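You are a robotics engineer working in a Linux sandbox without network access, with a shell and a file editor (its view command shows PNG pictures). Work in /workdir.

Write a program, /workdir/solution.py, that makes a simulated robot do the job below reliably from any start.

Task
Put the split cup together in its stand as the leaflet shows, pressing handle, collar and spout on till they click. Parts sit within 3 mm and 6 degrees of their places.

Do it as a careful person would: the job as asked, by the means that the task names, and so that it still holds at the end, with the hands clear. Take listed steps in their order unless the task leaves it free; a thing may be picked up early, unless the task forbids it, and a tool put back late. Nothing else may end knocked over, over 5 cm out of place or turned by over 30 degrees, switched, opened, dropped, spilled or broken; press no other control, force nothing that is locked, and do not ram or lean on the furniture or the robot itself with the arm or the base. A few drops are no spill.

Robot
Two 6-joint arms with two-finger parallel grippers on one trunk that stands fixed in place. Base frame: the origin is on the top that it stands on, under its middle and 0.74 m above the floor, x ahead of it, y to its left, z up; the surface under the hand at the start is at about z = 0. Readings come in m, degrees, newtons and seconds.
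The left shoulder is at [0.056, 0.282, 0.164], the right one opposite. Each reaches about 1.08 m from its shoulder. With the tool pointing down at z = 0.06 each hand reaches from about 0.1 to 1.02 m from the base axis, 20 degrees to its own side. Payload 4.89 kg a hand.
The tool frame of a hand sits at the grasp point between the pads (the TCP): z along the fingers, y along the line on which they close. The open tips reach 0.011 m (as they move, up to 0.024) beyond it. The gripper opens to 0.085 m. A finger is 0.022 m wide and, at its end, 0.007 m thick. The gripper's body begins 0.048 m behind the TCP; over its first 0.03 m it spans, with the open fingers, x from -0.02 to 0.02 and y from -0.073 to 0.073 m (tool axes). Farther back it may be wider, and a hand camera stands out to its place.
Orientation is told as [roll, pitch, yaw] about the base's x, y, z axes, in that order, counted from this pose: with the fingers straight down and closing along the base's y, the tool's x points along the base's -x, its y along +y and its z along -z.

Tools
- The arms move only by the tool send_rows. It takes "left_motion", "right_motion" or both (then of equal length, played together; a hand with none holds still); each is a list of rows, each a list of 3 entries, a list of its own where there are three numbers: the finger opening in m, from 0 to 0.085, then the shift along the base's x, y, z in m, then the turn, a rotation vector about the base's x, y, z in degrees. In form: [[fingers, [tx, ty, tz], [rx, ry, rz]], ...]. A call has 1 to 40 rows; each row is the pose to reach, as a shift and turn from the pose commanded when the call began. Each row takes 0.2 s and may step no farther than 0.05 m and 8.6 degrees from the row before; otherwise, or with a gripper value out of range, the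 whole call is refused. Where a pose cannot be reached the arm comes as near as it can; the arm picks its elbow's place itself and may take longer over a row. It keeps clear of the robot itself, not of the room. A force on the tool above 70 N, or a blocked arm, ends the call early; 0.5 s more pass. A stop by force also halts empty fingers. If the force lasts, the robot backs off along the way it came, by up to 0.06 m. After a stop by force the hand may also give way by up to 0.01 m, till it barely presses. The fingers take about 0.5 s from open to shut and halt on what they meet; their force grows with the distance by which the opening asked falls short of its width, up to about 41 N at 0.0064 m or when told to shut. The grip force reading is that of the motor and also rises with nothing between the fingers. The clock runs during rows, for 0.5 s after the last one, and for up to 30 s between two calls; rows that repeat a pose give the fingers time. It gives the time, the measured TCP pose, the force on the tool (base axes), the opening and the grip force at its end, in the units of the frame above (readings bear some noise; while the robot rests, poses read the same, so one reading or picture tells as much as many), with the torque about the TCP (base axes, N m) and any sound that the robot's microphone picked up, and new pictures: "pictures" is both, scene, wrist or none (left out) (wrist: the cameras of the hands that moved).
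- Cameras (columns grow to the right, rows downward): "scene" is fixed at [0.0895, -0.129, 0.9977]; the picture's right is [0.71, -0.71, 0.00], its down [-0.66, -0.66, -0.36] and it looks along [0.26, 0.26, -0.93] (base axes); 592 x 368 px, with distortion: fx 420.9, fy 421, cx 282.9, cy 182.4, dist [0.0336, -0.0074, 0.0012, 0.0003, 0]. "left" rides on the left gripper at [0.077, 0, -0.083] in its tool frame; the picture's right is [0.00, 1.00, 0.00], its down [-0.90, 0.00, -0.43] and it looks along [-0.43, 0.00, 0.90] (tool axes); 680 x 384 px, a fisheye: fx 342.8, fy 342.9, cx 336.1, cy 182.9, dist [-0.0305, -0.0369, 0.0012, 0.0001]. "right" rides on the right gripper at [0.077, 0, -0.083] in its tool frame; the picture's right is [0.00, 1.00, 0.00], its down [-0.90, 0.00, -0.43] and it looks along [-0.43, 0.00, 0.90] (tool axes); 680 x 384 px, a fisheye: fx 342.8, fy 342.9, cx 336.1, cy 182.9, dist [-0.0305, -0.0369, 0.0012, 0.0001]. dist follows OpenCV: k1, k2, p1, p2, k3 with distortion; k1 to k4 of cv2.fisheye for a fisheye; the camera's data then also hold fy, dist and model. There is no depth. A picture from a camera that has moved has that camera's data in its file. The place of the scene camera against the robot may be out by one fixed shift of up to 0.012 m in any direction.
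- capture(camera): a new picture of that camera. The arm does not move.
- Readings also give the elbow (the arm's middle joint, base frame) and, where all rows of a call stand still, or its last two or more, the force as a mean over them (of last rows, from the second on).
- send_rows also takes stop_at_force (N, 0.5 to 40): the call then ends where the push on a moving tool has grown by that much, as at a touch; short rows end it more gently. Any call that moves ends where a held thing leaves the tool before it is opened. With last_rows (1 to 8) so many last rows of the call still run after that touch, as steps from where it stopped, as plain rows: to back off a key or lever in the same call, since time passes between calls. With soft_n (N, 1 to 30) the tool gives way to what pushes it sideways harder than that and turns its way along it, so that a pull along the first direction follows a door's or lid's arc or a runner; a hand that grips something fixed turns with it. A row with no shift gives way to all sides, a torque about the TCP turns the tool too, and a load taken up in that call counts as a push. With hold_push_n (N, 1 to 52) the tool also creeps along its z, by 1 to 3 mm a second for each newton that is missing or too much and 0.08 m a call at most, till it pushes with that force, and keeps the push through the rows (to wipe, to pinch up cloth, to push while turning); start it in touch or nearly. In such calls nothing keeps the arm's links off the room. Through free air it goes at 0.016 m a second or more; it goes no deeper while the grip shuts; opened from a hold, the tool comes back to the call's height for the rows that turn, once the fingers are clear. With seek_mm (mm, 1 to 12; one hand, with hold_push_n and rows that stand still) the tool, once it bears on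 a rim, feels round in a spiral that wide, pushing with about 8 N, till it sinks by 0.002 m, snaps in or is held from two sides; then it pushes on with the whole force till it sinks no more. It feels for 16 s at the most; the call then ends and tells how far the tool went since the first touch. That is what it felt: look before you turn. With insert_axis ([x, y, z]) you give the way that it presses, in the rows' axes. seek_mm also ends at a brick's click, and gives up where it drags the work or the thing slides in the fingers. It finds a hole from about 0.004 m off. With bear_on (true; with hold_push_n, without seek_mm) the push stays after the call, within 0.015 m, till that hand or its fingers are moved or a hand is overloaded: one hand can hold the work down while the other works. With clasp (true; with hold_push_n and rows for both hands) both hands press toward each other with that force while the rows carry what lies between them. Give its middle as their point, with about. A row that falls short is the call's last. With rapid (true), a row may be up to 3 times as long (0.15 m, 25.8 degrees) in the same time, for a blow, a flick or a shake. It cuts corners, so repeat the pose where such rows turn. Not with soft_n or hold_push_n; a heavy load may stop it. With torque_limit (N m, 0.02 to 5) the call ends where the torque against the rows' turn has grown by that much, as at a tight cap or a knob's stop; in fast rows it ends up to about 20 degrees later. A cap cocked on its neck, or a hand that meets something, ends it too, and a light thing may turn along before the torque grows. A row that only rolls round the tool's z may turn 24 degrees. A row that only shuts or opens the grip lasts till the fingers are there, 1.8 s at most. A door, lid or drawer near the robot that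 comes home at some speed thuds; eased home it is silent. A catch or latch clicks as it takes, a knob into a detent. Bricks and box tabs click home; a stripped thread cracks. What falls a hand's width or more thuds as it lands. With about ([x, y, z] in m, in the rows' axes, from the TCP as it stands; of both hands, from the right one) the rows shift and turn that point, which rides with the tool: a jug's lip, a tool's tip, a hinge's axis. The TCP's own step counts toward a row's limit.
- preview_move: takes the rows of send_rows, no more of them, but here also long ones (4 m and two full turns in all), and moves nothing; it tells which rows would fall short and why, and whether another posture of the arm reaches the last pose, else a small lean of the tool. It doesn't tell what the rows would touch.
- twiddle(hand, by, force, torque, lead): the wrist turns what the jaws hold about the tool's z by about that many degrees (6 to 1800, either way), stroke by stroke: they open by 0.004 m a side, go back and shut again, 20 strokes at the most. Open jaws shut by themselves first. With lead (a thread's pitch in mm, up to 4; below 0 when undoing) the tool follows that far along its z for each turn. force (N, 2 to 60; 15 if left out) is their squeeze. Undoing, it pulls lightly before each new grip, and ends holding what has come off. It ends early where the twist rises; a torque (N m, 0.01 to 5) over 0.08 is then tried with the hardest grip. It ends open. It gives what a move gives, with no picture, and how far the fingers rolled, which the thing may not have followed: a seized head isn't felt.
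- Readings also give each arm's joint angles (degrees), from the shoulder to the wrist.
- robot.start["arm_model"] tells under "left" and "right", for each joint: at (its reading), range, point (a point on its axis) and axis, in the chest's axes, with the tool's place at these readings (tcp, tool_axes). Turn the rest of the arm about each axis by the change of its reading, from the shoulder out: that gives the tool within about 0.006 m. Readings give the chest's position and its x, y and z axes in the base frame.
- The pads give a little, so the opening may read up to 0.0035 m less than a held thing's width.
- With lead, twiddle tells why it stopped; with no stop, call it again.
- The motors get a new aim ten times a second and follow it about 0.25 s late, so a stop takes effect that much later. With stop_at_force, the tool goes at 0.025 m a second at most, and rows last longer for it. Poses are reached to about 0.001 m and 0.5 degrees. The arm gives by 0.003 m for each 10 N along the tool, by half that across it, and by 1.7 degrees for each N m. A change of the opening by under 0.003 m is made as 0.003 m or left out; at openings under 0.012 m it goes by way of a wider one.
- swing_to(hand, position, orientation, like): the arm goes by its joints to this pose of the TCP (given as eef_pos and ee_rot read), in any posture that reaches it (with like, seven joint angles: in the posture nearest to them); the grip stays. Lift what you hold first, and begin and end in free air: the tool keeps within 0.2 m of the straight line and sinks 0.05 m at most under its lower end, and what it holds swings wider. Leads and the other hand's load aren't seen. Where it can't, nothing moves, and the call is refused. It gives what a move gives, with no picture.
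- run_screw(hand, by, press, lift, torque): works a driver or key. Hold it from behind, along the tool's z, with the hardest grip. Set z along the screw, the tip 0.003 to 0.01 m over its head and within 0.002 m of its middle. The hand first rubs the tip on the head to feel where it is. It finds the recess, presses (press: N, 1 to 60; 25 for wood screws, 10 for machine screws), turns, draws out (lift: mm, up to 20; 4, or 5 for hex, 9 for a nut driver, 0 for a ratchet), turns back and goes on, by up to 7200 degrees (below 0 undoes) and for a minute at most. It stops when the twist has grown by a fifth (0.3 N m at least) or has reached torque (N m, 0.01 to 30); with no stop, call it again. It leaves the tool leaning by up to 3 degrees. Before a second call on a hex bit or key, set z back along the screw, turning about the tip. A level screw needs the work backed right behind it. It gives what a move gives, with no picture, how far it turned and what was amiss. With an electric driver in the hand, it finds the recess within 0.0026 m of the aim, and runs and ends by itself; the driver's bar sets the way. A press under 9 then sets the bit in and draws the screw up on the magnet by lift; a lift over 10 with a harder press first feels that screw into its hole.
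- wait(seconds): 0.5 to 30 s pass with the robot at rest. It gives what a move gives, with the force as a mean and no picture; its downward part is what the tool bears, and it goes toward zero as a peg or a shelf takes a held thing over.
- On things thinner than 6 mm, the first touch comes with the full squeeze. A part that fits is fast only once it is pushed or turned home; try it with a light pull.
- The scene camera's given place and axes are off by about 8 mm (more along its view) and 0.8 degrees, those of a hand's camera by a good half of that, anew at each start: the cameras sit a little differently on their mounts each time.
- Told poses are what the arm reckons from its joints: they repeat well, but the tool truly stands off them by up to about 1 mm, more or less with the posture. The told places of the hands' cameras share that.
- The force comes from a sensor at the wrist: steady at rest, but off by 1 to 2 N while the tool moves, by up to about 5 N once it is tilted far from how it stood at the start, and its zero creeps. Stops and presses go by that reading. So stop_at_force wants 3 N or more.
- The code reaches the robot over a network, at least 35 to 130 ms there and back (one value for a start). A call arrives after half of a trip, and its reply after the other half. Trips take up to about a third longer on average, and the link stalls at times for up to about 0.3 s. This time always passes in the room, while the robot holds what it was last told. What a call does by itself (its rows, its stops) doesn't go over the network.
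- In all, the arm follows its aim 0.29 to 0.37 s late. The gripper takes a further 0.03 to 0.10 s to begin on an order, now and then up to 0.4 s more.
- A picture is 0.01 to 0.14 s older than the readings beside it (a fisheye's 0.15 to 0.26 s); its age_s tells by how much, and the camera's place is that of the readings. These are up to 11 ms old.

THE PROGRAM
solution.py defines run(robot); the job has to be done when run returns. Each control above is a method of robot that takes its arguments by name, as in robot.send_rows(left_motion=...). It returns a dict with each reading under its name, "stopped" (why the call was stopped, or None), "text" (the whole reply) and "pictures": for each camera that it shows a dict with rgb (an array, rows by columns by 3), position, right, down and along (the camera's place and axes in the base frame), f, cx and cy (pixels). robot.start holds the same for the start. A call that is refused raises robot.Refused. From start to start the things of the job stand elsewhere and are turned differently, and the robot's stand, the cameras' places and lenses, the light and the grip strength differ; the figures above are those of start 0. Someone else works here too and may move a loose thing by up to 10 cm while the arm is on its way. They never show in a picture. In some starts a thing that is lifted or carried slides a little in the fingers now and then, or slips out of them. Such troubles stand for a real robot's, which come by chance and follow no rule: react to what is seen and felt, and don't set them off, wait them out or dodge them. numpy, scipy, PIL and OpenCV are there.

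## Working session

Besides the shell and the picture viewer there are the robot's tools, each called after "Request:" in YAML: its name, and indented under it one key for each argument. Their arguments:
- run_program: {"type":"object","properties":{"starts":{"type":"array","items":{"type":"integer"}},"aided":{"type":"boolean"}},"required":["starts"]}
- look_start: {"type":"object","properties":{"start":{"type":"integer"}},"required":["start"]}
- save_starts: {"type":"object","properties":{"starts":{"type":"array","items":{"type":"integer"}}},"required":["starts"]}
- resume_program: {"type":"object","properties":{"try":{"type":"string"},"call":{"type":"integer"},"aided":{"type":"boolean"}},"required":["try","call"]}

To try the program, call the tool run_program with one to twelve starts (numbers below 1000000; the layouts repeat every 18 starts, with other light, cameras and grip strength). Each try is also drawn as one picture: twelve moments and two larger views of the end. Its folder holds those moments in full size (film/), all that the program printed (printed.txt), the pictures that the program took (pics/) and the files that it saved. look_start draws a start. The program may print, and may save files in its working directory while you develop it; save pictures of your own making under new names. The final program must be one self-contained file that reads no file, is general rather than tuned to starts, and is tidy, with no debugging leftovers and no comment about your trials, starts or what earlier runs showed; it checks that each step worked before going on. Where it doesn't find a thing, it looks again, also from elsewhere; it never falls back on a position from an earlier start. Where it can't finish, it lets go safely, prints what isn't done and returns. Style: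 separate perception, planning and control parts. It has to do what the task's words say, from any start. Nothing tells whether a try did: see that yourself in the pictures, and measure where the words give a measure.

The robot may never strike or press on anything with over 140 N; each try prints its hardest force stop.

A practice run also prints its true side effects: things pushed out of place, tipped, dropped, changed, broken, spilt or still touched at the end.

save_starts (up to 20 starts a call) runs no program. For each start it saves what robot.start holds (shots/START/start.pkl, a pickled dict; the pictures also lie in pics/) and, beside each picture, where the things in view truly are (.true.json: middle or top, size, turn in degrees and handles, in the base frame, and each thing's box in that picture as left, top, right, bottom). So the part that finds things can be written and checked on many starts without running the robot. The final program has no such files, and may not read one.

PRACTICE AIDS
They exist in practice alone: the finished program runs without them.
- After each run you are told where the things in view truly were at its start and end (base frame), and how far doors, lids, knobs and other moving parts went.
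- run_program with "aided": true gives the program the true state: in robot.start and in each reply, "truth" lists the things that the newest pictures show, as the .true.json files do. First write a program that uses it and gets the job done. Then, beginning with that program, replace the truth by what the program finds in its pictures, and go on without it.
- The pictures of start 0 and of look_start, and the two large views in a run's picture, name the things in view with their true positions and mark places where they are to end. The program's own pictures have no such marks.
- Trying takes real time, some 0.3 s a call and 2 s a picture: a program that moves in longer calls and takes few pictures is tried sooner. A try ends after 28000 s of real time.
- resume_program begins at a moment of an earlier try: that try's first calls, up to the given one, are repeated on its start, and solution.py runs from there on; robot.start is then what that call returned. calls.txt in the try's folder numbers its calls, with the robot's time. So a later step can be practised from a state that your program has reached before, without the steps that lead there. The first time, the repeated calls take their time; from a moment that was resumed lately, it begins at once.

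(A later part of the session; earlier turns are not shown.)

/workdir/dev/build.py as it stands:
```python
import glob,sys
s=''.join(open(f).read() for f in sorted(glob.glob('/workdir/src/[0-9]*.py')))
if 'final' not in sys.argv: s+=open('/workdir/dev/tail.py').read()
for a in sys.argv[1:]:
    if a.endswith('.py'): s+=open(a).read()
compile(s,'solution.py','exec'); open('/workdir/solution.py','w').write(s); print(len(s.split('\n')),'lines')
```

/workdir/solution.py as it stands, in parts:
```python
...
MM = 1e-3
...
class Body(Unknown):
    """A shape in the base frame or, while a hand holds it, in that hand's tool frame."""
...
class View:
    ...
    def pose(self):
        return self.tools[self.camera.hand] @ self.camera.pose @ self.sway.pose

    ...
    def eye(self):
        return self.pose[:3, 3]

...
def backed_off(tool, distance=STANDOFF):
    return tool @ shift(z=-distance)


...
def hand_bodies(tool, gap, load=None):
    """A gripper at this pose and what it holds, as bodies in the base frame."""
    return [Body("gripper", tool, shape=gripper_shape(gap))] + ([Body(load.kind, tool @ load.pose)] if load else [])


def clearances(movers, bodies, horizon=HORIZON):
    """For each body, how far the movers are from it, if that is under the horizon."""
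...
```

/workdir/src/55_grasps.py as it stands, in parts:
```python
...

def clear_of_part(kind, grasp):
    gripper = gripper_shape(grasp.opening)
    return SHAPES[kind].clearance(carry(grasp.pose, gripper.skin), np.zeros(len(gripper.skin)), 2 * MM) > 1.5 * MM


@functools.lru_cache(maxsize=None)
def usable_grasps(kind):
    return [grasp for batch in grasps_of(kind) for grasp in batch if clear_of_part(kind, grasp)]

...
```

```bash
cd /workdir && cat src/00_head.py src/70_control.py
```

```text
import contextlib
import functools
import itertools
from collections import Counter, defaultdict
from dataclasses import dataclass, replace

import cv2
import numpy as np
from scipy.linalg import block_diag
from scipy.spatial import ConvexHull
from scipy.spatial.distance import cdist
from scipy.spatial.transform import Rotation

MM = 1e-3
DEG = np.pi / 180
X, Y, Z = np.eye(3)


# ======================================================================================
# Geometry: poses are 4 x 4 matrices, lengths are in m and angles in degrees
# ======================================================================================

def unit(v):
    v = np.asarray(v, float)
    return v / np.maximum(np.linalg.norm(v, axis=-1, keepdims=True), 1e-12)


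def pose_of(position=(0, 0, 0), axes=None):
    pose = np.eye(4)
    pose[:3, 3] = position
    if axes is not None:
        pose[:3, :3] = axes
    return pose


def shift(x=0.0, y=0.0, z=0.0):
    return pose_of((x, y, z))


def turn(axis, angle):
    return pose_of(axes=Rotation.from_rotvec(unit(axis) * angle * DEG).as_matrix())


def inverse(pose):
    return pose_of(-pose[:3, :3].T @ pose[:3, 3], pose[:3, :3].T)


def carry(pose, points):
    return np.asarray(points, float) @ pose[:3, :3].T + pose[:3, 3]


def moved(pose, by):
    """The pose shifted in base axes."""
    return pose_of(by) @ pose


def twist_pose(twist):
    return pose_of(twist[3:], Rotation.from_rotvec(twist[:3]).as_matrix())


def pose_twist(pose):
    return np.r_[Rotation.from_matrix(pose[:3, :3]).as_rotvec(), pose[:3, 3]]


def apart(a, b):
    """Distance and angle between two poses."""
    twist = pose_twist(inverse(a) @ b)
    return np.linalg.norm(twist[3:]), np.linalg.norm(twist[:3]) / DEG


def angle_between(a, b):
    return np.arccos(np.clip(unit(a) @ unit(b), -1, 1)) / DEG


def heading(v):
    return np.arctan2(v[1], v[0]) / DEG


def wrap(angle):
    return (angle + 180) % 360 - 180


def between(a, b, part):
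    """The pose that lies this part of the way from a to b."""
    spin = Rotation.from_matrix(b[:3, :3] @ a[:3, :3].T).as_rotvec()
    return pose_of(a[:3, 3] + part * (b[:3, 3] - a[:3, 3]),
                   Rotation.from_rotvec(spin * part).as_matrix() @ a[:3, :3])


def box(x0, x1, y0, y1, z0, z1):
    """Corners of a box given in mm."""
    return np.array(list(itertools.product((x0, x1), (y0, y1), (z0, z1)))) * MM


def rounded_box(x0, x1, y0, y1, z0, z1, radius):
    core = box(x0 + radius, x1 - radius, y0 + radius, y1 - radius, z0 + radius, z1 - radius)
    sides = np.sign(core - core.mean(0))
    arc = [np.roll([np.cos(a), np.sin(a), 0], k) for k in range(3) for a in np.arange(3) * np.pi / 6]
    return (core[:, None] + sides[:, None] * np.array(arc) * radius * MM).reshape(-1, 3)


def drum(radius, z0, z1, sides=48):
    """Corners of an upright cylinder given in mm."""
    a = np.arange(sides) * 2 * np.pi / sides
    radius = radius * 2 / (1 + np.cos(np.pi / sides))
    return np.array([[radius * np.cos(t), radius * np.sin(t), z] for z in (z0, z1) for t in a]) * MM


class Hull:
    """A convex solid, with points sampled along its edges."""

    def __init__(self, corners, spacing=2.5 * MM):
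        self.corners = corners
        planes = ConvexHull(corners).equations
        on = np.abs(corners @ planes[:, :3].T + planes[:, 3]) < 1e-7
        on, first = np.unique(on, axis=1, return_index=True)
        self.normals, self.offsets = planes[first, :3], planes[first, 3]
        i, j = np.nonzero(np.triu(on.astype(int) @ on.T >= 2, 1))
        spans = corners[j] - corners[i]
        counts = (np.linalg.norm(spans, axis=1) / spacing + 0.27).astype(int)
        edge = np.repeat(np.arange(len(i)), counts)
        rank = np.arange(len(edge)) - (np.cumsum(counts) - counts)[edge]
        self.points = corners[i][edge] + spans[edge] * ((rank + 1) / (counts[edge] + 1))[:, None]
        self.tangents = unit(spans)[edge]
        self.faces = self.normals[np.argsort(~(on[i] & on[j]), axis=1)[:, :2]][edge]
        self.sharp = np.sum(self.faces[:, 0] * self.faces[:, 1], 1) < 0.8

    def span(self, eye, rays):
        """Where rays enter and leave the solid, and through which faces."""
        slope = rays @ self.normals.T
        slope[np.abs(slope) < 1e-9] = 1e-9
        t = -(self.normals @ eye + self.offsets) / slope
        enter, leave = np.where(slope < 0, t, -np.inf), np.where(slope > 0, t, np.inf)
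        return enter.max(1), leave.min(1), self.normals[enter.argmax(1)], self.normals[leave.argmin(1)]

    def distance(self, points):
        """About how far points lie outside; below zero inside."""
        nearest, first = points, None
        for _ in range(3):
            beyond = nearest @ self.normals.T + self.offsets
            face, most = beyond.argmax(1), beyond.max(1)
            nearest = nearest - np.maximum(most, 0)[:, None] * self.normals[face]
            first = most if first is None else first
        return np.where(first > 0, np.linalg.norm(points - nearest, axis=1), first)


class Solid:
    """A convex solid of one colour, less a convex hollow. Only traced solids are fitted to pictures."""

    def __init__(self, corners, colour, hollow=None, traced=True):
        self.hull, self.colour, self.traced = Hull(corners), colour, traced
        self.hollow = None if hollow is None else Hull(hollow)
        self.middle = corners.mean(0)
        self.reach = np.linalg.norm(corners - self.middle, axis=1).max()
        self.low, self.high = corners.min(0), corners.max(0)
        if hollow is not None:
            outer, inner = (np.column_stack([h.normals, h.offsets]) for h in (self.hull, self.hollow))
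            self.walls = inner[np.abs(inner[:, None] - outer).max(2).min(1) > 1e-6]

    def distance(self, points):
        distance = self.hull.distance(points)
        if self.hollow is None:
            return distance
        return np.maximum(distance, -(points @ self.walls[:, :3].T + self.walls[:, 3]).max(1))

    def cast(self, eye, rays):
        """Depth and surface normal where rays first meet the solid."""
        enter, leave, face, _ = self.hull.span(eye, rays)
        if self.hollow is not None:
            opens, closes, _, wall = self.hollow.span(eye, rays)
            inside = (opens < enter + 1e-6) & (closes > enter)
            enter = np.where(inside, closes, enter)
            face[inside] = -wall[inside]
        return np.where((enter < leave - 1e-6) & (enter > 0), enter, np.inf), face


class Shape:
    """A rigid part made of solids; the first gives it its colour."""

    def __init__(self, *solids):
        self.solids = solids
        self.corners = np.vstack([s.hull.corners for s in solids])
        self.low, self.high = self.corners.min(0), self.corners.max(0)
        self.middle, self.colour = (self.low + self.high) / 2, solids[0].colour
        self.radius = np.linalg.norm(self.corners - self.middle, axis=1).max()
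        self.balls = np.array([s.middle for s in solids]), np.array([s.reach for s in solids])
        hulls = [h for s in solids if s.traced for h in (s.hull, s.hollow) if h is not None]
        self.points, self.tangents, self.faces, self.sharp = (
            np.concatenate([getattr(h, key) for h in hulls]) if hulls else None
            for key in ("points", "tangents", "faces", "sharp"))

    def skin(self):
        """Points spread over the edges, at most one in each 3 mm cell."""
        points = np.vstack([self.corners, *[h.points for s in self.solids for h in (s.hull, s.hollow) if h is not None]])
        return points[np.unique(np.round(points / (3 * MM)), axis=0, return_index=True)[1]]

    def flesh(self):
        """Points spread through the traced solids, more of them in the larger ones."""
        random, points = np.random.default_rng(0), []
        for solid in (s for s in self.solids if s.traced):
            inner = random.uniform(solid.low, solid.high, (2000, 3))
            points.append(inner[solid.distance(inner) < -0.9 * MM][:int(solid.reach / (0.5 * MM))])
        return random.permutation(np.vstack(points))

    def edges_from(self, eye):
        """Indices of the edge points that can show as a crease or an outline from there."""
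        facing = np.einsum("nfk,nk->nf", self.faces, self.points - eye) < 0
        return np.flatnonzero(self.sharp | (facing[:, 0] != facing[:, 1]))

    def solids_along(self, eye, rays):
        """The solids that some rays may meet, each with the indices of those rays."""
        offsets = self.balls[0] - eye
        near = (np.sum(offsets ** 2, 1) - self.balls[1] ** 2)[:, None] < (offsets @ rays.T) ** 2
        return [(self.solids[k], np.flatnonzero(near[k])) for k in np.flatnonzero(near.any(1))]

    def clearance(self, points, radii, horizon):
        """The least distance from balls at these points, if it is under the horizon."""
        near = np.maximum(self.low - points, points - self.high).max(1) < radii + horizon
        points, radii, least = points[near], radii[near], horizon
        for solid in self.solids if len(points) else ():
            near = np.maximum(solid.low - points, points - solid.high).max(1) < radii + least
            if near.any():
                least = min(least, (solid.distance(points[near]) - radii[near]).min())
        return least


# ======================================================================================
# Control: turning poses into rows, and reading the robot
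# ======================================================================================

class Mishap(Exception):
    """A move went wrong in a way that a new look and a new plan may mend."""


class NoWay(Mishap):
    """A move was not begun, as no clear way was found for it."""


class Stuck(Exception):
    """The job can't be carried further."""


class Driver:
    """Sends the moves. It listens for a click, and keeps an estimate of each hand's commanded pose, its aim."""
    STEP, TURN = 35 * MM, 6.5

    def __init__(self, robot):
        self.robot, self.reading = robot, robot.start
        self.opening = {hand: min(self.gap(hand), WIDE) for hand in HANDS}
        self.aim = {hand: self.tool(hand) for hand in HANDS}
        self.gripping, self.clicked, self.blocked_at = set(), False, {hand: [] for hand in HANDS}
        chest = pose_of(robot.start["chest position"], np.transpose(robot.start["chest axes"]))
        self.arms = {hand: Arm(robot.start["arm_model"][hand], chest) for hand in HANDS}

    def tool(self, hand):
        axes = Rotation.from_euler("xyz", self.reading[hand + "_ee_rot"], degrees=True).as_matrix()
        return pose_of(self.reading[hand + "_eef_pos"], axes * [-1, 1, -1])

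    def joints(self, hand):
        return np.array(self.reading[hand + "_joint angles"])[self.arms[hand].real]

    def gap(self, hand):
        return self.reading[hand + "_finger_gap"]

    def holds(self, hand):
        return hand in self.gripping and self.gap(hand) > 1.2 * MM

    def note(self, reading):
        self.reading = reading
        heard = [line for line in reading["text"].splitlines() if line.startswith("heard")]
        self.clicked |= any("snap" in line or "click" in line for line in heard)

    def send(self, hand, poses, **options):
        """One call with a row for each pose. Returns why it was stopped, or None."""
        aim = self.aim[hand]
        rows = [[self.opening[hand], (pose[:3, 3] - aim[:3, 3]).tolist(),
                 Rotation.from_matrix(pose[:3, :3] @ aim[:3, :3].T).as_rotvec(degrees=True).tolist()] for pose in poses]
        try:
            self.note(self.robot.send_rows(**{hand + "_motion": rows}, **options))
        except self.robot.Refused as refusal:
            raise Mishap(f"a move was refused: {refusal}") from None
        distance, angle = apart(self.tool(hand), poses[-1])
        followed = not self.reading["stopped"] and distance < 2 * MM and angle < 1.5
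        self.aim[hand] = between(poses[-1], self.tool(hand), 0.35 if followed else 1)
        return self.reading["stopped"]

    def rows_along(self, hand, path, step):
        """Poses for the rows of a move along the path, which starts and ends gently."""
        path = [self.aim[hand], *path]
        lengths = np.cumsum([0] + [max(np.divide(apart(a, b), (step, self.TURN))) + 1e-6 for a, b in zip(path, path[1:])])
        count = int(lengths[-1]) + 3
        speeds = np.minimum(np.minimum(np.arange(1, count + 1), np.arange(count, 0, -1)), 2.5)
        speeds = np.r_[speeds[:count // 2], np.full(max(0, int(np.ceil(lengths[-1] - speeds.sum() / 2.5))), 2.5),
                       speeds[count // 2:]]
        marks = np.interp(np.cumsum(speeds) * lengths[-1] / speeds.sum(), lengths, np.arange(len(path)))
        return [between(path[int(m)], path[min(int(m) + 1, len(path) - 1)], m % 1) for m in marks]

    def follow(self, hand, path, step=STEP, **options):
        """Moves along the path in as few calls as the limits allow. Returns why it was stopped, or None."""
        rows = self.rows_along(hand, path, step)
        while rows:
            count = len(list(itertools.takewhile(lambda pose: apart(self.aim[hand], pose)[1] < 120, rows[:38])))
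            stopped = self.send(hand, rows[:count] + 2 * [rows[count - 1]], **options)
            if hand in self.gripping and not self.holds(hand):
                raise Mishap("the part slipped out of the fingers")
            if stopped:
                return stopped
            distance, angle = apart(self.tool(hand), rows[count - 1])
            if distance > 10 * MM or angle > 4:
                return "the arm fell short"
            rows = rows[count:]
        return None

    def move(self, hand, path, step=STEP):
        """Moves along a path that should be free. If it runs into something, it comes a little way back."""
        way = [self.aim[hand], *path]
        stopped = self.follow(hand, path, step) if path else None
        if stopped and "blocked" in stopped:
            self.blocked_at[hand].append(self.joints(hand))
            reached = int(np.argmin([np.divide(apart(pose, self.tool(hand)), (step, self.TURN)).sum() for pose in way]))
            self.follow(hand, way[max(reached - 4, 0):max(reached, 1)][::-1], 10 * MM)
        if stopped:
            raise Mishap(f"the {hand} arm did not get through ({stopped})")

    def back_off(self, hand, distance=STANDOFF):
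        """Draws the empty hand back along its fingers; the robot may stop once as they come free."""
        goal = backed_off(self.aim[hand], distance)
        if self.follow(hand, [goal], 10 * MM):
            self.move(hand, [goal], 10 * MM)

    def trim(self, hand, tool, point):
        """Creeps on till the point, which rides with the tool, reads as where this tool pose puts it."""
        self.move(hand, [tool], 4 * MM)
        for _ in range(4):
            error = carry(tool, point) - carry(self.tool(hand), point)
            if np.hypot(*error[:2]) < 0.25 * MM:
                return
            self.send(hand, 2 * [moved(self.aim[hand], 0.7 * error * [1, 1, 0])])

    def feel(self, hand, way, force, step=5 * MM):
        """Shifts the tool slowly by this vector. Returns whether it met something first."""
        stopped = self.follow(hand, [moved(self.aim[hand], way)], step, stop_at_force=force)
        if stopped and not any(word in stopped for word in ("force", "blocked")):
            raise Mishap(stopped)
        return bool(stopped)

    def fingers(self, hand, opening):
        self.opening[hand] = float(opening)
        self.gripping.discard(hand)
        self.send(hand, 3 * [self.aim[hand]])

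    def grip(self, hand):
        self.fingers(hand, 0)
        self.gripping.add(hand)

    def push(self, hand, force):
        """Presses along the fingers with the force for a few seconds."""
        self.send(hand, 15 * [self.aim[hand]], hold_push_n=force)

    def seek(self, hand):
        """Feels round for the way down with what the hand holds. Returns how far it sank."""
        before = self.tool(hand)[2, 3]
        self.send(hand, 3 * [self.aim[hand]], hold_push_n=8, seek_mm=3, insert_axis=[0, 0, -1])
        return before - self.tool(hand)[2, 3]

    def rest(self):
        self.note(self.robot.wait(seconds=0.5))

    def pictures(self, hands):
        """Lets the arms come to rest, then takes these hands' pictures."""
        self.rest()
        return [np.asarray(self.robot.capture(camera=hand)["pictures"][hand]["rgb"]) for hand in hands]
```

```bash
cd /workdir && export OMP_NUM_THREADS=1 && python3 dev/build.py final && cp solution.py /tmp/old_sol.py && python3 - <<'E'
import re
p='src/55_grasps.py'; s=open(p).read()
old=s[s.index('def clear_of_part'):s.index('@functools.lru_cache(maxsize=None)\ndef usable_grasps')]
new='''def clear_of_part(kind, grasp):
    """Whether the open gripper can come in to this grasp without touching the part."""
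    part = [Body(kind, np.eye(4))]
    grippers = (hand_bodies(backed_off(grasp.pose, back * MM), grasp.opening) for back in (0, 12, 24))
    return all(clearances(*pair, 2 * MM)[0] > 1.5 * MM for gripper in grippers for pair in ((gripper, part), (part, gripper)))


'''
open(p,'w').write(s.replace(old,new))
E
python3 dev/build.py final && python3 - <<'E'
import time, numpy as np
A={};B={}
exec(open('/tmp/old_sol.py').read(),A); exec(open('/workdir/solution.py').read(),B)
for k in ("cup","handle","collar","spout","lid","long divider","medium divider","short divider"):
    t=time.time(); a=A['usable_grasps'](k); t1=time.time(); b=B['usable_grasps'](k); t2=time.time()
    kb={(g.pose.round(5).tobytes(),g.width) for g in b}
    lost=[g for g in a if (g.pose.round(5).tobytes(),g.width) not in kb]
    print(k,len(a),len(b),'%.1f %.1f'%(t1-t,t2-t1))
    seen=set()
    for g in lost:
        key=(round(g.width*1e3,1),tuple(np.round(g.pose[:3,2],1)+0))
        if key not in seen: seen.add(key); print('    lost',key,np.round(g.pose[:3,3]*1e3,0),round(g.cost,2))
E
```

```text
2063 lines
2065 lines
cup 114 114 0.3 0.9
handle 618 588 0.3 1.5
    lost (14.5, (np.float64(0.0), np.float64(0.0), np.float64(-1.0))) [44.  0. 24.] 0.5
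    lost (17.2, (np.float64(0.9), np.float64(0.0), np.float64(-0.5))) [28.  0. -0.] 0.1
    lost (17.2, (np.float64(0.7), np.float64(0.0), np.float64(-0.7))) [31.  0.  4.] 0.1
    lost (10.0, (np.float64(1.0), np.float64(0.0), np.float64(0.0))) [ 3.  0. 29.] 0.0
    lost (10.0, (np.float64(-1.0), np.float64(0.0), np.float64(0.0))) [42. -0. 29.] 0.15
collar 264 264 0.1 0.5
spout 292 282 0.2 0.7
    lost (3.0, (np.float64(0.0), np.float64(0.0), np.float64(-1.0))) [ 2. 15. 84.] 0.0
    lost (15.4, (np.float64(-1.0), np.float64(0.0), np.float64(-0.3))) [24.  0. 42.] 0.8
    lost (9.0, (np.float64(1.0), np.float64(0.0), np.float64(-0.3))) [-23.   0.  16.] 0.95
    lost (9.0, (np.float64(-1.0), np.float64(0.0), np.float64(-0.3))) [23.  0. 16.] 0.95
lid 384 384 0.2 0.9
long divider 192 192 0.0 0.3
medium divider 192 192 0.0 0.3
short divider 192 192 0.1 0.3
```

```bash
cd /workdir && export OMP_NUM_THREADS=1 && cat runs/01[89]_*/log.txt runs/02*/log.txt | grep -E "^PLAN (spout|handle)" | cut -d' ' -f2,4- | sed 's/lean.*//' | sort | uniq -c | sort -rn | head -30; python3 - <<'E'
import numpy as np
np.set_printoptions(precision=2,suppress=True)
A={};B={}
exec(open('/tmp/old_sol.py').read(),A); exec(open('/workdir/solution.py').read(),B)
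globals().update({k:v for k,v in B.items() if not k.startswith('__')})
for k in ("handle","spout"):
    a=A['usable_grasps'](k); b=B['usable_grasps'](k)
    kb={(g.pose.round(5).tobytes(),g.width) for g in b}
    for g in [g for g in a if (g.pose.round(5).tobytes(),g.width) not in kb]:
        part=[Body(k,np.eye(4))]
        r=[[clearances(*pair,5*MM)[0]*1e3 for pair in ((gr,part),(part,gr))] for gr in (hand_bodies(backed_off(g.pose,b*MM),g.opening) for b in (0,12,24))]
        print(k,round(g.width*1e3,1),g.pose[:3,3]*1e3,g.pose[:3,2],np.array(r).ravel())
E
```

```text
     17 spout ('left', 'grasp', '[2.0 14.9 83.6] rpy [-180.     0.  -168.2]', 'w', 3.0, '
      5 handle ('left', 'grasp', '[44.5 17.3 14.3] rpy [180.  45.  90.]', 'w', 14.5, '
      4 handle ('right', 'grasp', '[27.0 0.0 47.4] rpy [180.   0.   0.]', 'w', 18.0, '
      4 handle ('left', 'grasp', '[44.5 19.1 16.1] rpy [180.  45.  90.]', 'w', 14.5, '
      2 handle ('right', 'grasp', '[44.5 19.1 16.1] rpy [180. -45. -90.]', 'w', 14.5, '
      2 handle ('left', 'grasp', '[44.5 20.7 -15.6] rpy [  0. -75.  90.]', 'w', 14.5, '
      2 handle ('left', 'grasp', '[44.5 18.5 -3.0] rpy [90. 90.  0.]', 'w', 14.5, '
      1 spout ('right', 'grasp', '[2.0 -14.9 83.6] rpy [180.    0.  -11.8]', 'w', 3.0, '
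      1 spout ('left', 'grasp', '[23.6 0.0 42.3] rpy [180. -75. 180.]', 'w', 15.4, '
      1 handle ('right', 'grasp', '[44.5 20.7 2.6] rpy [180. -75. -90.]', 'w', 14.5, '
      1 handle ('right', 'grasp', '[25.0 0.0 -10.0] rpy [-0. 90.  0.]', 'w', 17.2, '
      1 handle ('right', 'grasp', '[2.5 0.0 29.0] rpy [90.  0. 90.]', 'w', 10.0, '
      1 handle ('right', 'grasp', '[-3.5 0.0 29.0] rpy [90.  0. 90.]', 'w', 10.0, '
      1 handle ('right', 'grasp', '[-0.5 0.0 29.0] rpy [90.  0. 90.]', 'w', 10.0, '
      1 handle ('left', 'grasp', '[44.5 23.6 -3.7] rpy [180.  75.  90.]', 'w', 14.5, '
      1 handle ('left', 'grasp', '[44.5 21.5 -3.0] rpy [ 90. -90.   0.]', 'w', 14.5, '
      1 handle ('left', 'grasp', '[44.5 19.1 16.1] rpy [180. -45. -90.]', 'w', 14.5, '
      1 handle ('left', 'grasp', '[44.5 18.5 -3.0] rpy [ 90. -90.   0.]', 'w', 14.5, '
      1 handle ('left', 'grasp', '[44.5 17.3 14.3] rpy [180. -45. -90.]', 'w', 14.5, '
      1 handle ('left', 'grasp', '[44.5 -17.3 14.3] rpy [180.  45. -90.]', 'w', 14.5, '
      1 handle ('left', 'grasp', '[15.0 0.0 47.4] rpy [180.   0. 180.]', 'w', 18.0, '
      1 handle ('left', 'grasp', '[10.2 0.0 46.8] rpy [180.  15. 180.]', 'w', 18.0, '
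handle 14.5 [44.45  0.   23.98] [ 0.  0. -1.] [ 1.83 -5.53 -0.17 -3.52 -4.83 -2.87]
handle 14.5 [44.45  0.   23.98] [ 0.  0. -1.] [ 1.83 -5.53 -0.17 -3.52 -4.83 -2.87]
handle 17.2 [27.63  0.   -0.29] [ 0.87  0.   -0.5 ] [ 2.7  -1.49  4.4   3.96  4.    4.  ]
handle 17.2 [27.63  0.   -0.29] [ 0.87  0.   -0.5 ] [ 2.7  -1.49  4.4   3.96  4.    4.  ]
handle 17.2 [30.71  0.    3.74] [ 0.71  0.   -0.71] [ 2.83 -1.34  4.    3.95  4.    4.  ]
handle 17.2 [30.71  0.    3.74] [ 0.71  0.   -0.71] [ 2.83 -1.34  4.    3.95  4.    4.  ]
handle 10.0 [ 2.5  0.  29. ] [1. 0. 0.] [ 3.7  -5.47  2.04 -3.46 -2.48 -2.61]
handle 10.0 [ 2.5  0.  29. ] [1. 0. 0.] [ 3.7  -5.47  2.04 -3.46 -2.48 -2.61]
handle 10.0 [-0.5  0.  29. ] [1. 0. 0.] [ 3.11 -4.96  1.28 -2.95 -4.48 -2.61]
handle 10.0 [-0.5  0.  29. ] [1. 0. 0.] [ 3.11 -4.96  1.28 -2.95 -4.48 -2.61]
handle 10.0 [42.5 -0.  29. ] [-1.  0.  0.] [ 1.56 -7.04 -0.1  -5.03 -4.92 -3.32]
handle 10.0 [42.5 -0.  29. ] [-1.  0.  0.] [ 1.56 -7.04 -0.1  -5.03 -4.92 -3.32]
handle 10.0 [-3.5  0.  29. ] [1. 0. 0.] [ 2.92 -4.46 -1.72 -2.61 -1.48 -1.48]
handle 10.0 [-3.5  0.  29. ] [1. 0. 0.] [ 2.92 -4.46 -1.72 -2.61 -1.48 -1.48]
handle 10.0 [-6.  0. 29.] [1. 0. 0.] [ 2.43 -4.04 -4.22 -2.61  1.02  1.02]
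handle 10.0 [-6.  0. 29.] [1. 0. 0.] [ 2.43 -4.04 -4.22 -2.61  1.02  1.02]
handle 10.0 [-3.5  0.  29. ] [1. 0. 0.] [ 2.92 -4.46 -1.72 -2.61 -1.48 -1.48]
handle 10.0 [-3.5  0.  29. ] [1. 0. 0.] [ 2.92 -4.46 -1.72 -2.61 -1.48 -1.48]
handle 10.0 [-6.5  0.  29. ] [1. 0. 0.] [ 2.24 -3.96 -4.48 -2.61  1.52  1.52]
handle 10.0 [-6.5  0.  29. ] [1. 0. 0.] [ 2.24 -3.96 -4.48 -2.61  1.52  1.52]
handle 10.0 [-9.5  0.  29. ] [1. 0. 0.] [ 2.04 -3.46 -2.48 -2.61  4.52  4.51]
handle 10.0 [-9.5  0.  29. ] [1. 0. 0.] [ 2.04 -3.46 -2.48 -2.61  4.52  4.51]
handle 10.0 [42. -0. 29.] [-1.  0.  0.] [ 1.57 -7.13 -0.1  -5.12 -5.08 -3.32]
handle 10.0 [42. -0. 29.] [-1.  0.  0.] [ 1.57 -7.13 -0.1  -5.12 -5.08 -3.32]
handle 10.0 [ 5.5  0.  29. ] [1. 0. 0.] [ 3.52 -6.3   2.24 -3.96 -4.48 -2.61]
handle 10.0 [ 5.5  0.  29. ] [1. 0. 0.] [ 3.52 -6.3   2.24 -3.96 -4.48 -2.61]
handle 10.0 [ 2.5  0.  29. ] [1. 0. 0.] [ 3.7  -5.47  2.04 -3.46 -2.48 -2.61]
handle 10.0 [ 2.5  0.  29. ] [1. 0. 0.] [ 3.7  -5.47  2.04 -3.46 -2.48 -2.61]
handle 10.0 [ 0.  0. 29.] [1. 0. 0.] [ 3.2  -5.05  1.43 -3.04 -4.22 -2.61]
handle 10.0 [ 0.  0. 29.] [1. 0. 0.] [ 3.2  -5.05  1.43 -3.04 -4.22 -2.61]
spout 3.0 [ 2.   14.9  83.65] [ 0.  0. -1.] [ 1.75 -0.83  4.52  5.    5.    5.  ]
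spout 3.0 [ 2.   14.9  83.65] [ 0.  0. -1.] [ 1.75 -0.83  4.52  5.    5.    5.  ]
spout 3.0 [  2.   -14.9   83.65] [ 0.  0. -1.] [ 1.75 -0.35  4.52  5.    5.    5.  ]
spout 3.0 [  2.   -14.9   83.65] [ 0.  0. -1.] [ 1.75 -0.35  4.52  5.    5.    5.  ]
spout 15.4 [23.63  0.   42.33] [-0.97  0.   -0.26] [1.5  1.18 1.53 1.18 5.   5.  ]
spout 15.4 [23.63  0.   42.33] [-0.97  0.   -0.26] [1.5  1.18 1.53 1.18 5.   5.  ]
spout 9.0 [-22.69   0.    16.08] [ 0.97  0.   -0.26] [1.59 1.48 1.64 1.64 5.   5.  ]
spout 9.0 [-22.69   0.    16.08] [ 0.97  0.   -0.26] [1.59 1.48 1.64 1.64 5.   5.  ]
spout 9.0 [22.69  0.   16.08] [-0.97  0.   -0.26] [1.59 1.48 1.64 1.64 5.   5.  ]
spout 9.0 [22.69  0.   16.08] [-0.97  0.   -0.26] [1.59 1.48 1.64 1.64 5.   5.  ]
```

```bash
cd /workdir && export OMP_NUM_THREADS=1 && python3 - <<'E'
p='src/55_grasps.py'; s=open(p).read()
old=s[s.index('def clear_of_part'):s.index('@functools.lru_cache(maxsize=None)\ndef usable_grasps')]
new='''def clear_of_part(kind, grasp):
    """Whether the open gripper has room at this grasp, with no corner of the part poking into it."""
    part, gripper = [Body(kind, np.eye(4))], hand_bodies(grasp.pose, grasp.opening)
    return clearances(gripper, part, 2 * MM)[0] > 1.5 * MM and clearances(part, gripper, 2 * MM)[0] > -MM


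'''
open(p,'w').write(s.replace(old,new))
E
python3 dev/build.py final && python3 - <<'E'
A={};B={}
exec(open('/tmp/old_sol.py').read(),A); exec(open('/workdir/solution.py').read(),B)
for k in ("cup","handle","collar","spout","lid","long divider","medium divider","short divider"):
    print(k,len(A['usable_grasps'](k)),len(B['usable_grasps'](k)))
E
cat src/20_vision.py src/50_arm.py
```

```text
2064 lines
cup 114 114
handle 618 588
collar 264 264
spout 292 292
lid 384 384
long divider 192 192
medium divider 192 192
short divider 192 192


# ======================================================================================
# Perception, part 1: pictures, and fitting the parts' edges to them
# ======================================================================================

WOOD = np.exp([0.15, 0.0, -0.28])
NEUTRAL = ("white", "grey")


def ramp(value, low, high):
    return np.clip((value - low) / (high - low), 0, 1)


def likeness(rgb, colour):
    """How well white-balanced pixels match a colour of the kit, from 0 to 1."""
    r, g, b = np.moveaxis(np.log(np.maximum(rgb, 0) + 6), -1, 0)
    red, blue = r - g, b - g
    if colour == "teal":
        return ramp(-red, 0.10, 0.28) * ramp(blue, -0.40, -0.22) * ramp(-blue, -0.36, -0.24)
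    if colour == "pink":
        return ramp(red, 0.25, 0.45) * ramp(blue + 0.35 * red, -0.05, 0.12)
    if colour == "lime":
        return ramp(-blue - 2.2 * np.abs(red), 0.2, 0.45)
    if colour == "orange":
        return np.maximum(ramp(red, 0.38, 0.52), ramp(red + 0.6 * blue, 0.07, 0.17)) * ramp(-blue - 0.3 * red, 0, 0.08)
    if colour not in NEUTRAL:
        return np.ones_like(red)
    neutral = ramp(blue - red, -0.36, -0.20) * ramp(red, -0.30, -0.16) * ramp(-red, -0.35, -0.2)
    if colour == "white":
        return neutral * ramp(g, np.log(45), np.log(75))
    return neutral * ramp(-g, -np.log(210), -np.log(170))


class Unknown:
    """A pose under estimation, with a prior; it is fixed while it has no spread."""

    def __init__(self, pose=None):
        self.pose = np.eye(4) if pose is None else pose.copy()
        self.prior = self.stiffness = None

    def expect(self, spread, frame=None, prior=None):
        """Sets the prior, by default the present pose. The spread is in degrees and mm, about the frame or its own axes."""
        self.prior, self.stiffness = (self.pose if prior is None else prior).copy(), None
        if spread is not None:
            local = np.eye(4) if frame is None else inverse(frame) @ self.pose
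            axes = local[:3, :3]
            adjoint = np.block([[axes, np.zeros((3, 3))], [np.cross(local[:3, 3], axes.T).T, axes]])
            scaled = adjoint / (np.asarray(spread, float) * np.repeat([DEG, MM], 3))[:, None]
            self.stiffness = scaled.T @ scaled
        return self


class Body(Unknown):
    """A shape in the base frame or, while a hand holds it, in that hand's tool frame."""

    def __init__(self, kind, pose, hand=None, shape=None):
        super().__init__(pose)
        self.kind, self.hand, self.shape = kind, hand, shape or SHAPES[kind]
        self.support = self.evidence = self.fidelity = 0.0
        self.views, self.seat = [], None

    @property
    def middle(self):
        return carry(self.pose, self.shape.middle)

    def seen_in(self, view):
        return self.pose if self.hand is None else view.tools[self.hand] @ self.pose

    def expect_resting(self, tilt, yaw, across, height, prior=None):
        return self.expect((tilt, tilt, yaw, across, across, height), pose_of(self.middle), prior)


class Camera(Unknown):
    """A hand's camera: its pose in the tool frame, its lens and its colour cast."""

    def __init__(self, picture, hand, tool):
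        u, _, vt = np.linalg.svd(np.column_stack([picture[k] for k in ("right", "down", "along")]))
        super().__init__(inverse(tool) @ pose_of(picture["position"], u @ vt))
        self.hand, self.gain = hand, np.ones(3)
        self.focal = np.array([picture["f"], picture["fy"]])
        self.centre = np.array([picture["cx"], picture["cy"]])
        self.dist = np.asarray(picture["dist"], float)
        self.size = np.array(np.shape(picture["rgb"])[1::-1])

    def balance(self, rgb):
        """Sets the colour gains from a picture that mostly shows the wooden board."""
        logs = np.log(rgb[rgb.min(2) > 50] + 6.0)
        self.gain = WOOD / np.exp(np.median(logs - logs[:, 1:2], axis=0))

    def bend(self, theta):
        return theta * np.polyval(np.r_[self.dist[::-1], 1], theta ** 2)

    def pixels(self, points):
        off = np.maximum(np.hypot(points[..., 0], points[..., 1]), 1e-9)
        bent = self.bend(np.minimum(np.arctan2(off, points[..., 2]), 1.25))
        return self.centre + self.focal * points[..., :2] * (bent / off)[..., None]

    def rays(self, pixels):
        flat = (np.asarray(pixels, float) - self.centre) / self.focal
        bent = np.maximum(np.linalg.norm(flat, axis=-1), 1e-9)
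        table = np.linspace(0, 1.25, 400)
        theta = np.interp(bent, self.bend(table), table)
        return np.concatenate([flat * (np.sin(theta) / bent)[..., None], np.cos(theta)[..., None]], -1)


def cast(eye, rays, placed):
    """Depth, normal, colour and index of what the rays meet first among pairs of shape and pose."""
    depth, normal = np.full(len(rays), 9.0), np.zeros((len(rays), 3))
    colour, owner = np.full(len(rays), "", "U6"), np.full(len(rays), -1)
    for index, (shape, pose) in enumerate(placed):
        local_eye, local_rays = carry(inverse(pose), eye), rays @ pose[:3, :3]
        for solid, near in shape.solids_along(local_eye, local_rays):
            d, n = solid.cast(local_eye, local_rays[near])
            first = d < depth[near]
            hit = near[first]
            depth[hit], normal[hit], colour[hit], owner[hit] = d[first], n[first] @ pose[:3, :3].T, solid.colour, index
    return depth, normal, colour, owner


class View:
    """A hand camera's picture, with where both grippers were. The sway is the error in that arm's told pose."""

    def __init__(self, camera, rgb, tools, gaps):
        self.camera, self.tools, self.sway = camera, tools, Unknown()
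        self.rgb = (rgb * camera.gain).astype(np.float32)
        bright = (cv2.blur(self.rgb.max(2), (5, 5)) > 6).astype(np.uint8)
        self.lit = cv2.erode(bright, np.ones((7, 7), np.uint8), borderValue=0)
        self.grippers = [Body("gripper", np.eye(4), hand, gripper_shape(gaps[hand])) for hand in tools]

    @property
    def pose(self):
        return self.tools[self.camera.hand] @ self.camera.pose @ self.sway.pose

    @property
    def eye(self):
        return self.pose[:3, 3]

    def pixels(self, points):
        return self.camera.pixels(carry(inverse(self.pose), points))

    def rays(self, pixels):
        return self.camera.rays(pixels) @ self.pose[:3, :3].T

    def on_level(self, rays, height):
        return self.eye + rays * ((height - self.eye[2]) / np.minimum(rays[..., 2], -1e-3))[..., None]

    def cast(self, rays, bodies):
        return cast(self.eye, rays, [(body.shape, body.seen_in(self)) for body in bodies])


def sample(image, pixels, smooth=cv2.INTER_LINEAR):
    """The image's values at an array of pixels with two leading axes."""
    pixels = pixels.astype(np.float32)
    return cv2.remap(image, pixels[..., 0], pixels[..., 1], smooth)


@dataclass
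class Edges:
    """Edge points of a body that show in a view, and where the picture has them."""
    view: View
    body: Body
    index: np.ndarray
    pixels: np.ndarray
    across: np.ndarray
    colours: np.ndarray
    brighter: np.ndarray
    found: np.ndarray = None
    weight: np.ndarray = None

    def local(self):
        return carry(inverse(self.view.pose) @ self.body.seen_in(self.view), self.body.shape.points[self.index])

    def misfit(self):
        return np.sum((self.view.camera.pixels(self.local()) - self.found) * self.across, 1)

    def misses(self):
        """By how many pixels each point misses an edge in the picture."""
        return np.where(self.weight > 0.12, np.abs(self.misfit()), np.inf)


def visible_edges(view, body, bodies):
    """Keeps the edge points that nothing hides and whose two sides differ in colour, slope or depth."""
    pose, eye = body.seen_in(view), view.eye
    index = body.shape.edges_from(carry(inverse(pose), eye))
    points, tangents = carry(pose, body.shape.points[index]), body.shape.tangents[index] @ pose[:3, :3].T
    pixels = view.pixels(points)
    sideways = np.cross(tangents, unit(points - eye))
    keep = (sample(view.lit, pixels[None], cv2.INTER_NEAREST)[0] > 0) & (np.linalg.norm(sideways, axis=1) > 0.15)
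    index, points, tangents, pixels, sideways = (a[keep] for a in (index, points, tangents, pixels, unit(sideways)))
    if not len(index):
        return None
    distance = np.linalg.norm(points - eye, axis=1)
    step = sideways * (distance * 0.8 / view.camera.focal[0])[:, None]
    scene = [body] + [b for b in bodies if b is not body]
    depth, normal, colour, owner = (a.reshape(3, len(points), *a.shape[1:]) for a in
                                    view.cast(unit(np.vstack([points - step, points + step, points]) - eye), scene))
    unhidden = depth[2] > distance - 1.2 * MM
    depth, normal, colour, owner = depth[:2], normal[:2], colour[:2], owner[:2]
    hands = view.cast(unit(np.vstack([points - 3 * step, points + 3 * step]) - eye), view.grippers)[0].reshape(2, -1)
    level = np.abs(depth - distance) < 10 * MM
    differs = (colour[0] != colour[1]) | (np.sum(normal[0] * normal[1], 1) < 0.75) | ~level.all(0)
    keep = (unhidden & differs & ((owner == 0) & level).any(0) & (depth > distance - 10 * MM).all(0)
            & (hands > distance + 10 * MM).all(0))
    if not keep.any():
        return None
    along = unit(view.pixels(points + tangents * 0.1 * MM) - pixels)
    across = along[:, ::-1] * [1, -1]
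    across *= np.sign(np.sum(across * (view.pixels(points + step) - pixels), 1))[:, None]
    brighter = np.where(colour[0] == colour[1], normal[1, :, 2] - normal[0, :, 2], 0)
    return Edges(view, body, index[keep], pixels[keep], across[keep], colour[:, keep], brighter[keep])


def search_edges(edges, reach):
    """Looks across each edge point for the step in the picture that suits the colours on its two sides."""
    steps = np.arange(-reach - 3, reach + 3.1, 0.5)
    line = edges.pixels[:, None] + steps[:, None] * edges.across[:, None]
    along = (edges.across[:, ::-1] * [1, -1])[:, None]
    profile = np.mean([sample(edges.view.rgb, line + k * along, cv2.INTER_CUBIC) for k in (-1, 0, 1)], 0)
    change = profile[:, 8:-4] - profile[:, 4:-8]
    sides, steps = np.stack([profile[:, 2:-10], profile[:, 10:-2]]), steps[6:-6]
    size = np.linalg.norm(change, axis=2)
    contrast = size / (np.linalg.norm(sides.mean(0), axis=2) + 40)
    suits = np.ones_like(size)
    for colour in set(edges.colours.ravel()) - {"", "wood"}:
        match = likeness(sides, colour)
        has = (edges.colours == colour)[..., None]
        suits *= np.where(has, 0.1 + 0.9 * match, 1).prod(0)
        suits *= np.where(has[::-1] & ~has, 1 - (0.4 if colour in NEUTRAL else 0.7) * match, 1).prod(0)
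    suits *= np.where(change.sum(2) * edges.brighter[:, None] < -0.5 * size, 0.3, 1)
    peak = np.zeros_like(size, bool)
    peak[:, 1:-1] = (size[:, 1:-1] >= size[:, :-2]) & (size[:, 1:-1] > size[:, 2:])
    quality = peak * suits * contrast / (contrast + 0.12) * ramp(contrast, 0.02, 0.06)
    best = np.clip((quality * np.exp(-0.5 * (steps / reach) ** 2)).argmax(1), 1, len(steps) - 2)
    row = np.arange(len(best))
    low, top, high = size[row, best - 1], size[row, best], size[row, best + 1]
    offset = steps[best] + 0.25 * np.clip((high - low) / np.maximum(2 * top - low - high, 1e-6), -1, 1)
    edges.found = edges.pixels + offset[:, None] * edges.across
    edges.weight = quality[row, best]
    return edges


def adjust(traces, unknowns, tolerance):
    """One robust Gauss-Newton step on all unknown poses."""
    place = {id(u): slice(6 * k, 6 * k + 6) for k, u in enumerate(unknowns)}
    normal = block_diag(*[u.stiffness for u in unknowns])
    pull = -normal @ np.concatenate([pose_twist(inverse(u.prior) @ u.pose) for u in unknowns])
    for edges in traces:
        view, body, local = edges.view, edges.body, edges.local()
        misfits = np.sum((view.camera.pixels(local + 1e-6 * np.eye(4, 3)[:, None]) - edges.found) * edges.across, 2)
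        misfit, slope = misfits[3], (misfits[:3] - misfits[3]).T / 1e-6
        body_slope = slope @ (inverse(view.pose) @ body.seen_in(view))[:3, :3]
        by_camera = -np.hstack([np.cross(local, slope), slope])
        by_body = np.hstack([np.cross(body.shape.points[edges.index], body_slope), body_slope])
        jacobian = np.zeros((len(local), len(pull)))
        for unknown, block in ((body, by_body), (view.camera, by_camera), (view.sway, by_camera)):
            if id(unknown) in place:
                jacobian[:, place[id(unknown)]] = block
        weight = edges.weight / (1 + (misfit / tolerance) ** 2) ** 2 / max(tolerance, 1.0) ** 2
        normal += jacobian.T @ (jacobian * weight[:, None])
        pull -= jacobian.T @ (weight * misfit)
    step = np.linalg.solve(normal, pull)
    for unknown in unknowns:
        unknown.pose = unknown.pose @ twist_pose(step[place[id(unknown)]])


SWAY = (0.06, 0.06, 0.06, 0.4, 0.4, 0.4)
COARSE, FINE, SETTLED = (14, 10, 7, 5, 3, 2, 2), (7, 5, 3, 2, 2), (3, 2, 2)


def fit(views, bodies, others=(), reaches=FINE, loose=()):
    """Fits the bodies, and the loose cameras or sways, to the pictures. The other bodies only hide things.

    Each body is left with its evidence (edge points confirmed), its support (their share of those expected)
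    and its fidelity (the like share, counting each point by how closely it fits).
    """
    unknowns = [u for u in (*bodies, *loose) if u.stiffness is not None]
    traces = []
    for reach in reaches:
        traces = [visible_edges(view, body, [*bodies, *others]) for view in views for body in bodies]
        traces = [search_edges(edges, reach) for edges in traces if edges is not None]
        for tolerance in (reach, reach / 2, reach / 2.5) if unknowns else ():
            adjust(traces, unknowns, tolerance)
    for body in bodies:
        misses = np.concatenate([[np.inf], *[edges.misses() for edges in traces if edges.body is body]])
        body.evidence = np.sum(misses < 1.1)
        body.support, body.fidelity = body.evidence / len(misses), np.mean(np.exp(-misses ** 2))
    return traces


# ======================================================================================
# Planning, part 1: the arms' kinematics and bulk
# ======================================================================================

HANDS = ("left", "right")
OTHER = {"left": "right", "right": "left"}
WIDE = 0.085


class Arm:
    """One arm, built from the model that the robot tells. Its links are chains of balls."""

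    def __init__(self, model, chest):
        self.real = [k for k, axis in enumerate(model["axis"]) if np.any(axis)]
        self.at = np.array(model["at"])[self.real]
        self.low, self.high = np.array(model["range"])[self.real].T + [[5], [-5]]
        self.points = carry(chest, np.array(model["point"])[self.real])
        self.axes = unit(np.array(model["axis"])[self.real]) @ chest[:3, :3].T
        self.tool_at = chest @ pose_of(model["tcp"], Rotation.from_matrix(np.transpose(model["tool_axes"])).as_matrix())
        self.screws = np.zeros((6, 4, 4))
        self.screws[:, :3, :3] = np.cross(self.axes[:, None], np.eye(3)).transpose(0, 2, 1)
        self.screws[:, :3, 3] = -np.cross(self.axes, self.points)
        self.link, self.centres, self.radii = self.bulk()

    def bulk(self):
        base, shoulder, elbow, wrist, roll, _ = self.points
        out, pitch, hand = unit(shoulder - base), unit(roll - wrist), self.tool_at[:3, 2]
        cross = roll + self.axes[4] * (self.axes[4] @ (self.tool_at[:3, 3] - roll))
        upper_end = elbow + out * (out @ (shoulder - elbow))
        chains = [
            (0, base - 0.13 * Z, base, 0.078), (1, base, base + 0.17 * out, 0.08), (1, shoulder, upper_end, 0.05),
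            (1, elbow, upper_end + 0.02 * out, 0.068), (2, elbow, wrist, 0.045), (2, wrist - 0.035 * pitch, wrist, 0.048),
            (3, wrist, roll, 0.045), (3, roll - 0.3 * (cross - roll), roll, 0.048), (4, roll, cross, 0.045),
            (4, cross - 0.03 * hand, cross, 0.048), (5, cross, cross + 0.08 * hand, 0.043)]
        balls = [(link, centre, radius) for link, start, end, radius in chains
                 for centre in np.linspace(start, end, int(np.linalg.norm(end - start) / (0.6 * radius)) + 2)]
        hand_balls = [((0, 0, -0.125), 0.048), ((0.08, 0, -0.1), 0.028), ((-0.04, 0, -0.1), 0.03),
                      *[((0, side * y, z), radius) for side in (-1, 1)
                        for y, z, radius in ((0.045, -0.07, 0.04), (0.04, -0.03, 0.035), (0.025, 0.005, 0.03))]]
        balls += [(6, carry(self.tool_at, centre), radius) for centre, radius in hand_balls]
        return (np.array(column) for column in zip(*balls))

    def frames(self, joints):
        """How each link has moved from the posture in which the model was told."""
        angles = ((joints - self.at) * DEG)[:, None, None]
        steps = np.eye(4) + np.sin(angles) * self.screws + (1 - np.cos(angles)) * (self.screws @ self.screws)
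        return np.array(list(itertools.accumulate(steps, np.matmul)))

    def tool(self, joints):
        return self.frames(joints)[5] @ self.tool_at

    def balls(self, joints):
        frames = self.frames(joints)[np.minimum(self.link, 5)]
        return np.einsum("nij,nj->ni", frames[:, :3, :3], self.centres) + frames[:, :3, 3]

    def first_guess(self, pose):
        """The starting posture, swung toward the pose and with the hand rolled as it asks."""
        joints = self.at.copy()
        here, there = (carry(p, -0.24 * Z) - self.points[0] for p in (self.tool_at, pose))
        aside = (self.points[4] - self.points[0]) @ self.axes[1]
        slant = [np.arcsin(np.clip(aside / np.hypot(*v[:2]), -1, 1)) / DEG for v in (here, there)]
        joints[0] += wrap(heading(there) - slant[1] - heading(here) + slant[0]) * self.axes[0, 2]
        axes = self.tool(joints)[:3, :3].T @ pose[:3, :3]
        roll = np.arctan2(axes[1, 0] - axes[0, 1], axes[0, 0] + axes[1, 1]) / DEG
        joints[5] += roll * np.sign(self.axes[5] @ self.tool_at[:3, 2])
        return joints

    def solve(self, pose, near=None):
        """Joint angles that reach the pose, continuing from near if given; None if there are none."""
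        joints = self.first_guess(pose) if near is None else near.copy()
        for _ in range(25):
            frames = self.frames(joints)
            tool = frames[5] @ self.tool_at
            error = np.r_[pose[:3, 3] - tool[:3, 3], 0.15 * np.cross(tool[:3, :3].T, pose[:3, :3].T).sum(0)]
            if np.linalg.norm(error) < 0.05 * MM:
                if near is None:
                    joints[5] = wrap(joints[5])
                return joints if np.all((joints > self.low) & (joints < self.high)) and 15 < joints[4] < 165 else None
            axes = np.einsum("nij,nj->ni", frames[:, :3, :3], self.axes)
            points = np.einsum("nij,nj->ni", frames[:, :3, :3], self.points) + frames[:, :3, 3]
            jacobian = np.hstack([np.cross(axes, tool[:3, 3] - points), 0.3 * axes]).T
            step = jacobian.T @ np.linalg.solve(jacobian @ jacobian.T + 1e-4 * np.eye(6), error) / DEG
            joints += step * min(1, 25 / np.abs(step).max())
        return None

    def self_clearance(self, centres):
        """How far the wrist and hand are from the upper arm, and the hand from the forearm."""
        gaps = cdist(centres, centres) - self.radii[:, None] - self.radii
        return min(gaps[self.link <= 1][:, self.link >= 3].min(), gaps[self.link == 2][:, self.link == 6].min())
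```

```bash
cd /workdir; cat dev/emu2.sh
```

```text
#!/bin/bash
# dev/emu2.sh MODE first last
m=$(( ($2+$3)/2 )); cd /workdir
OMP_NUM_THREADS=1 python3 dev/emu.py $1 $2 $m > /tmp/a.txt 2>&1 & OMP_NUM_THREADS=1 python3 dev/emu.py $1 $m $3 > /tmp/b.txt 2>&1; wait; cat /tmp/a.txt /tmp/b.txt | cut -c1-${W:-330}
```

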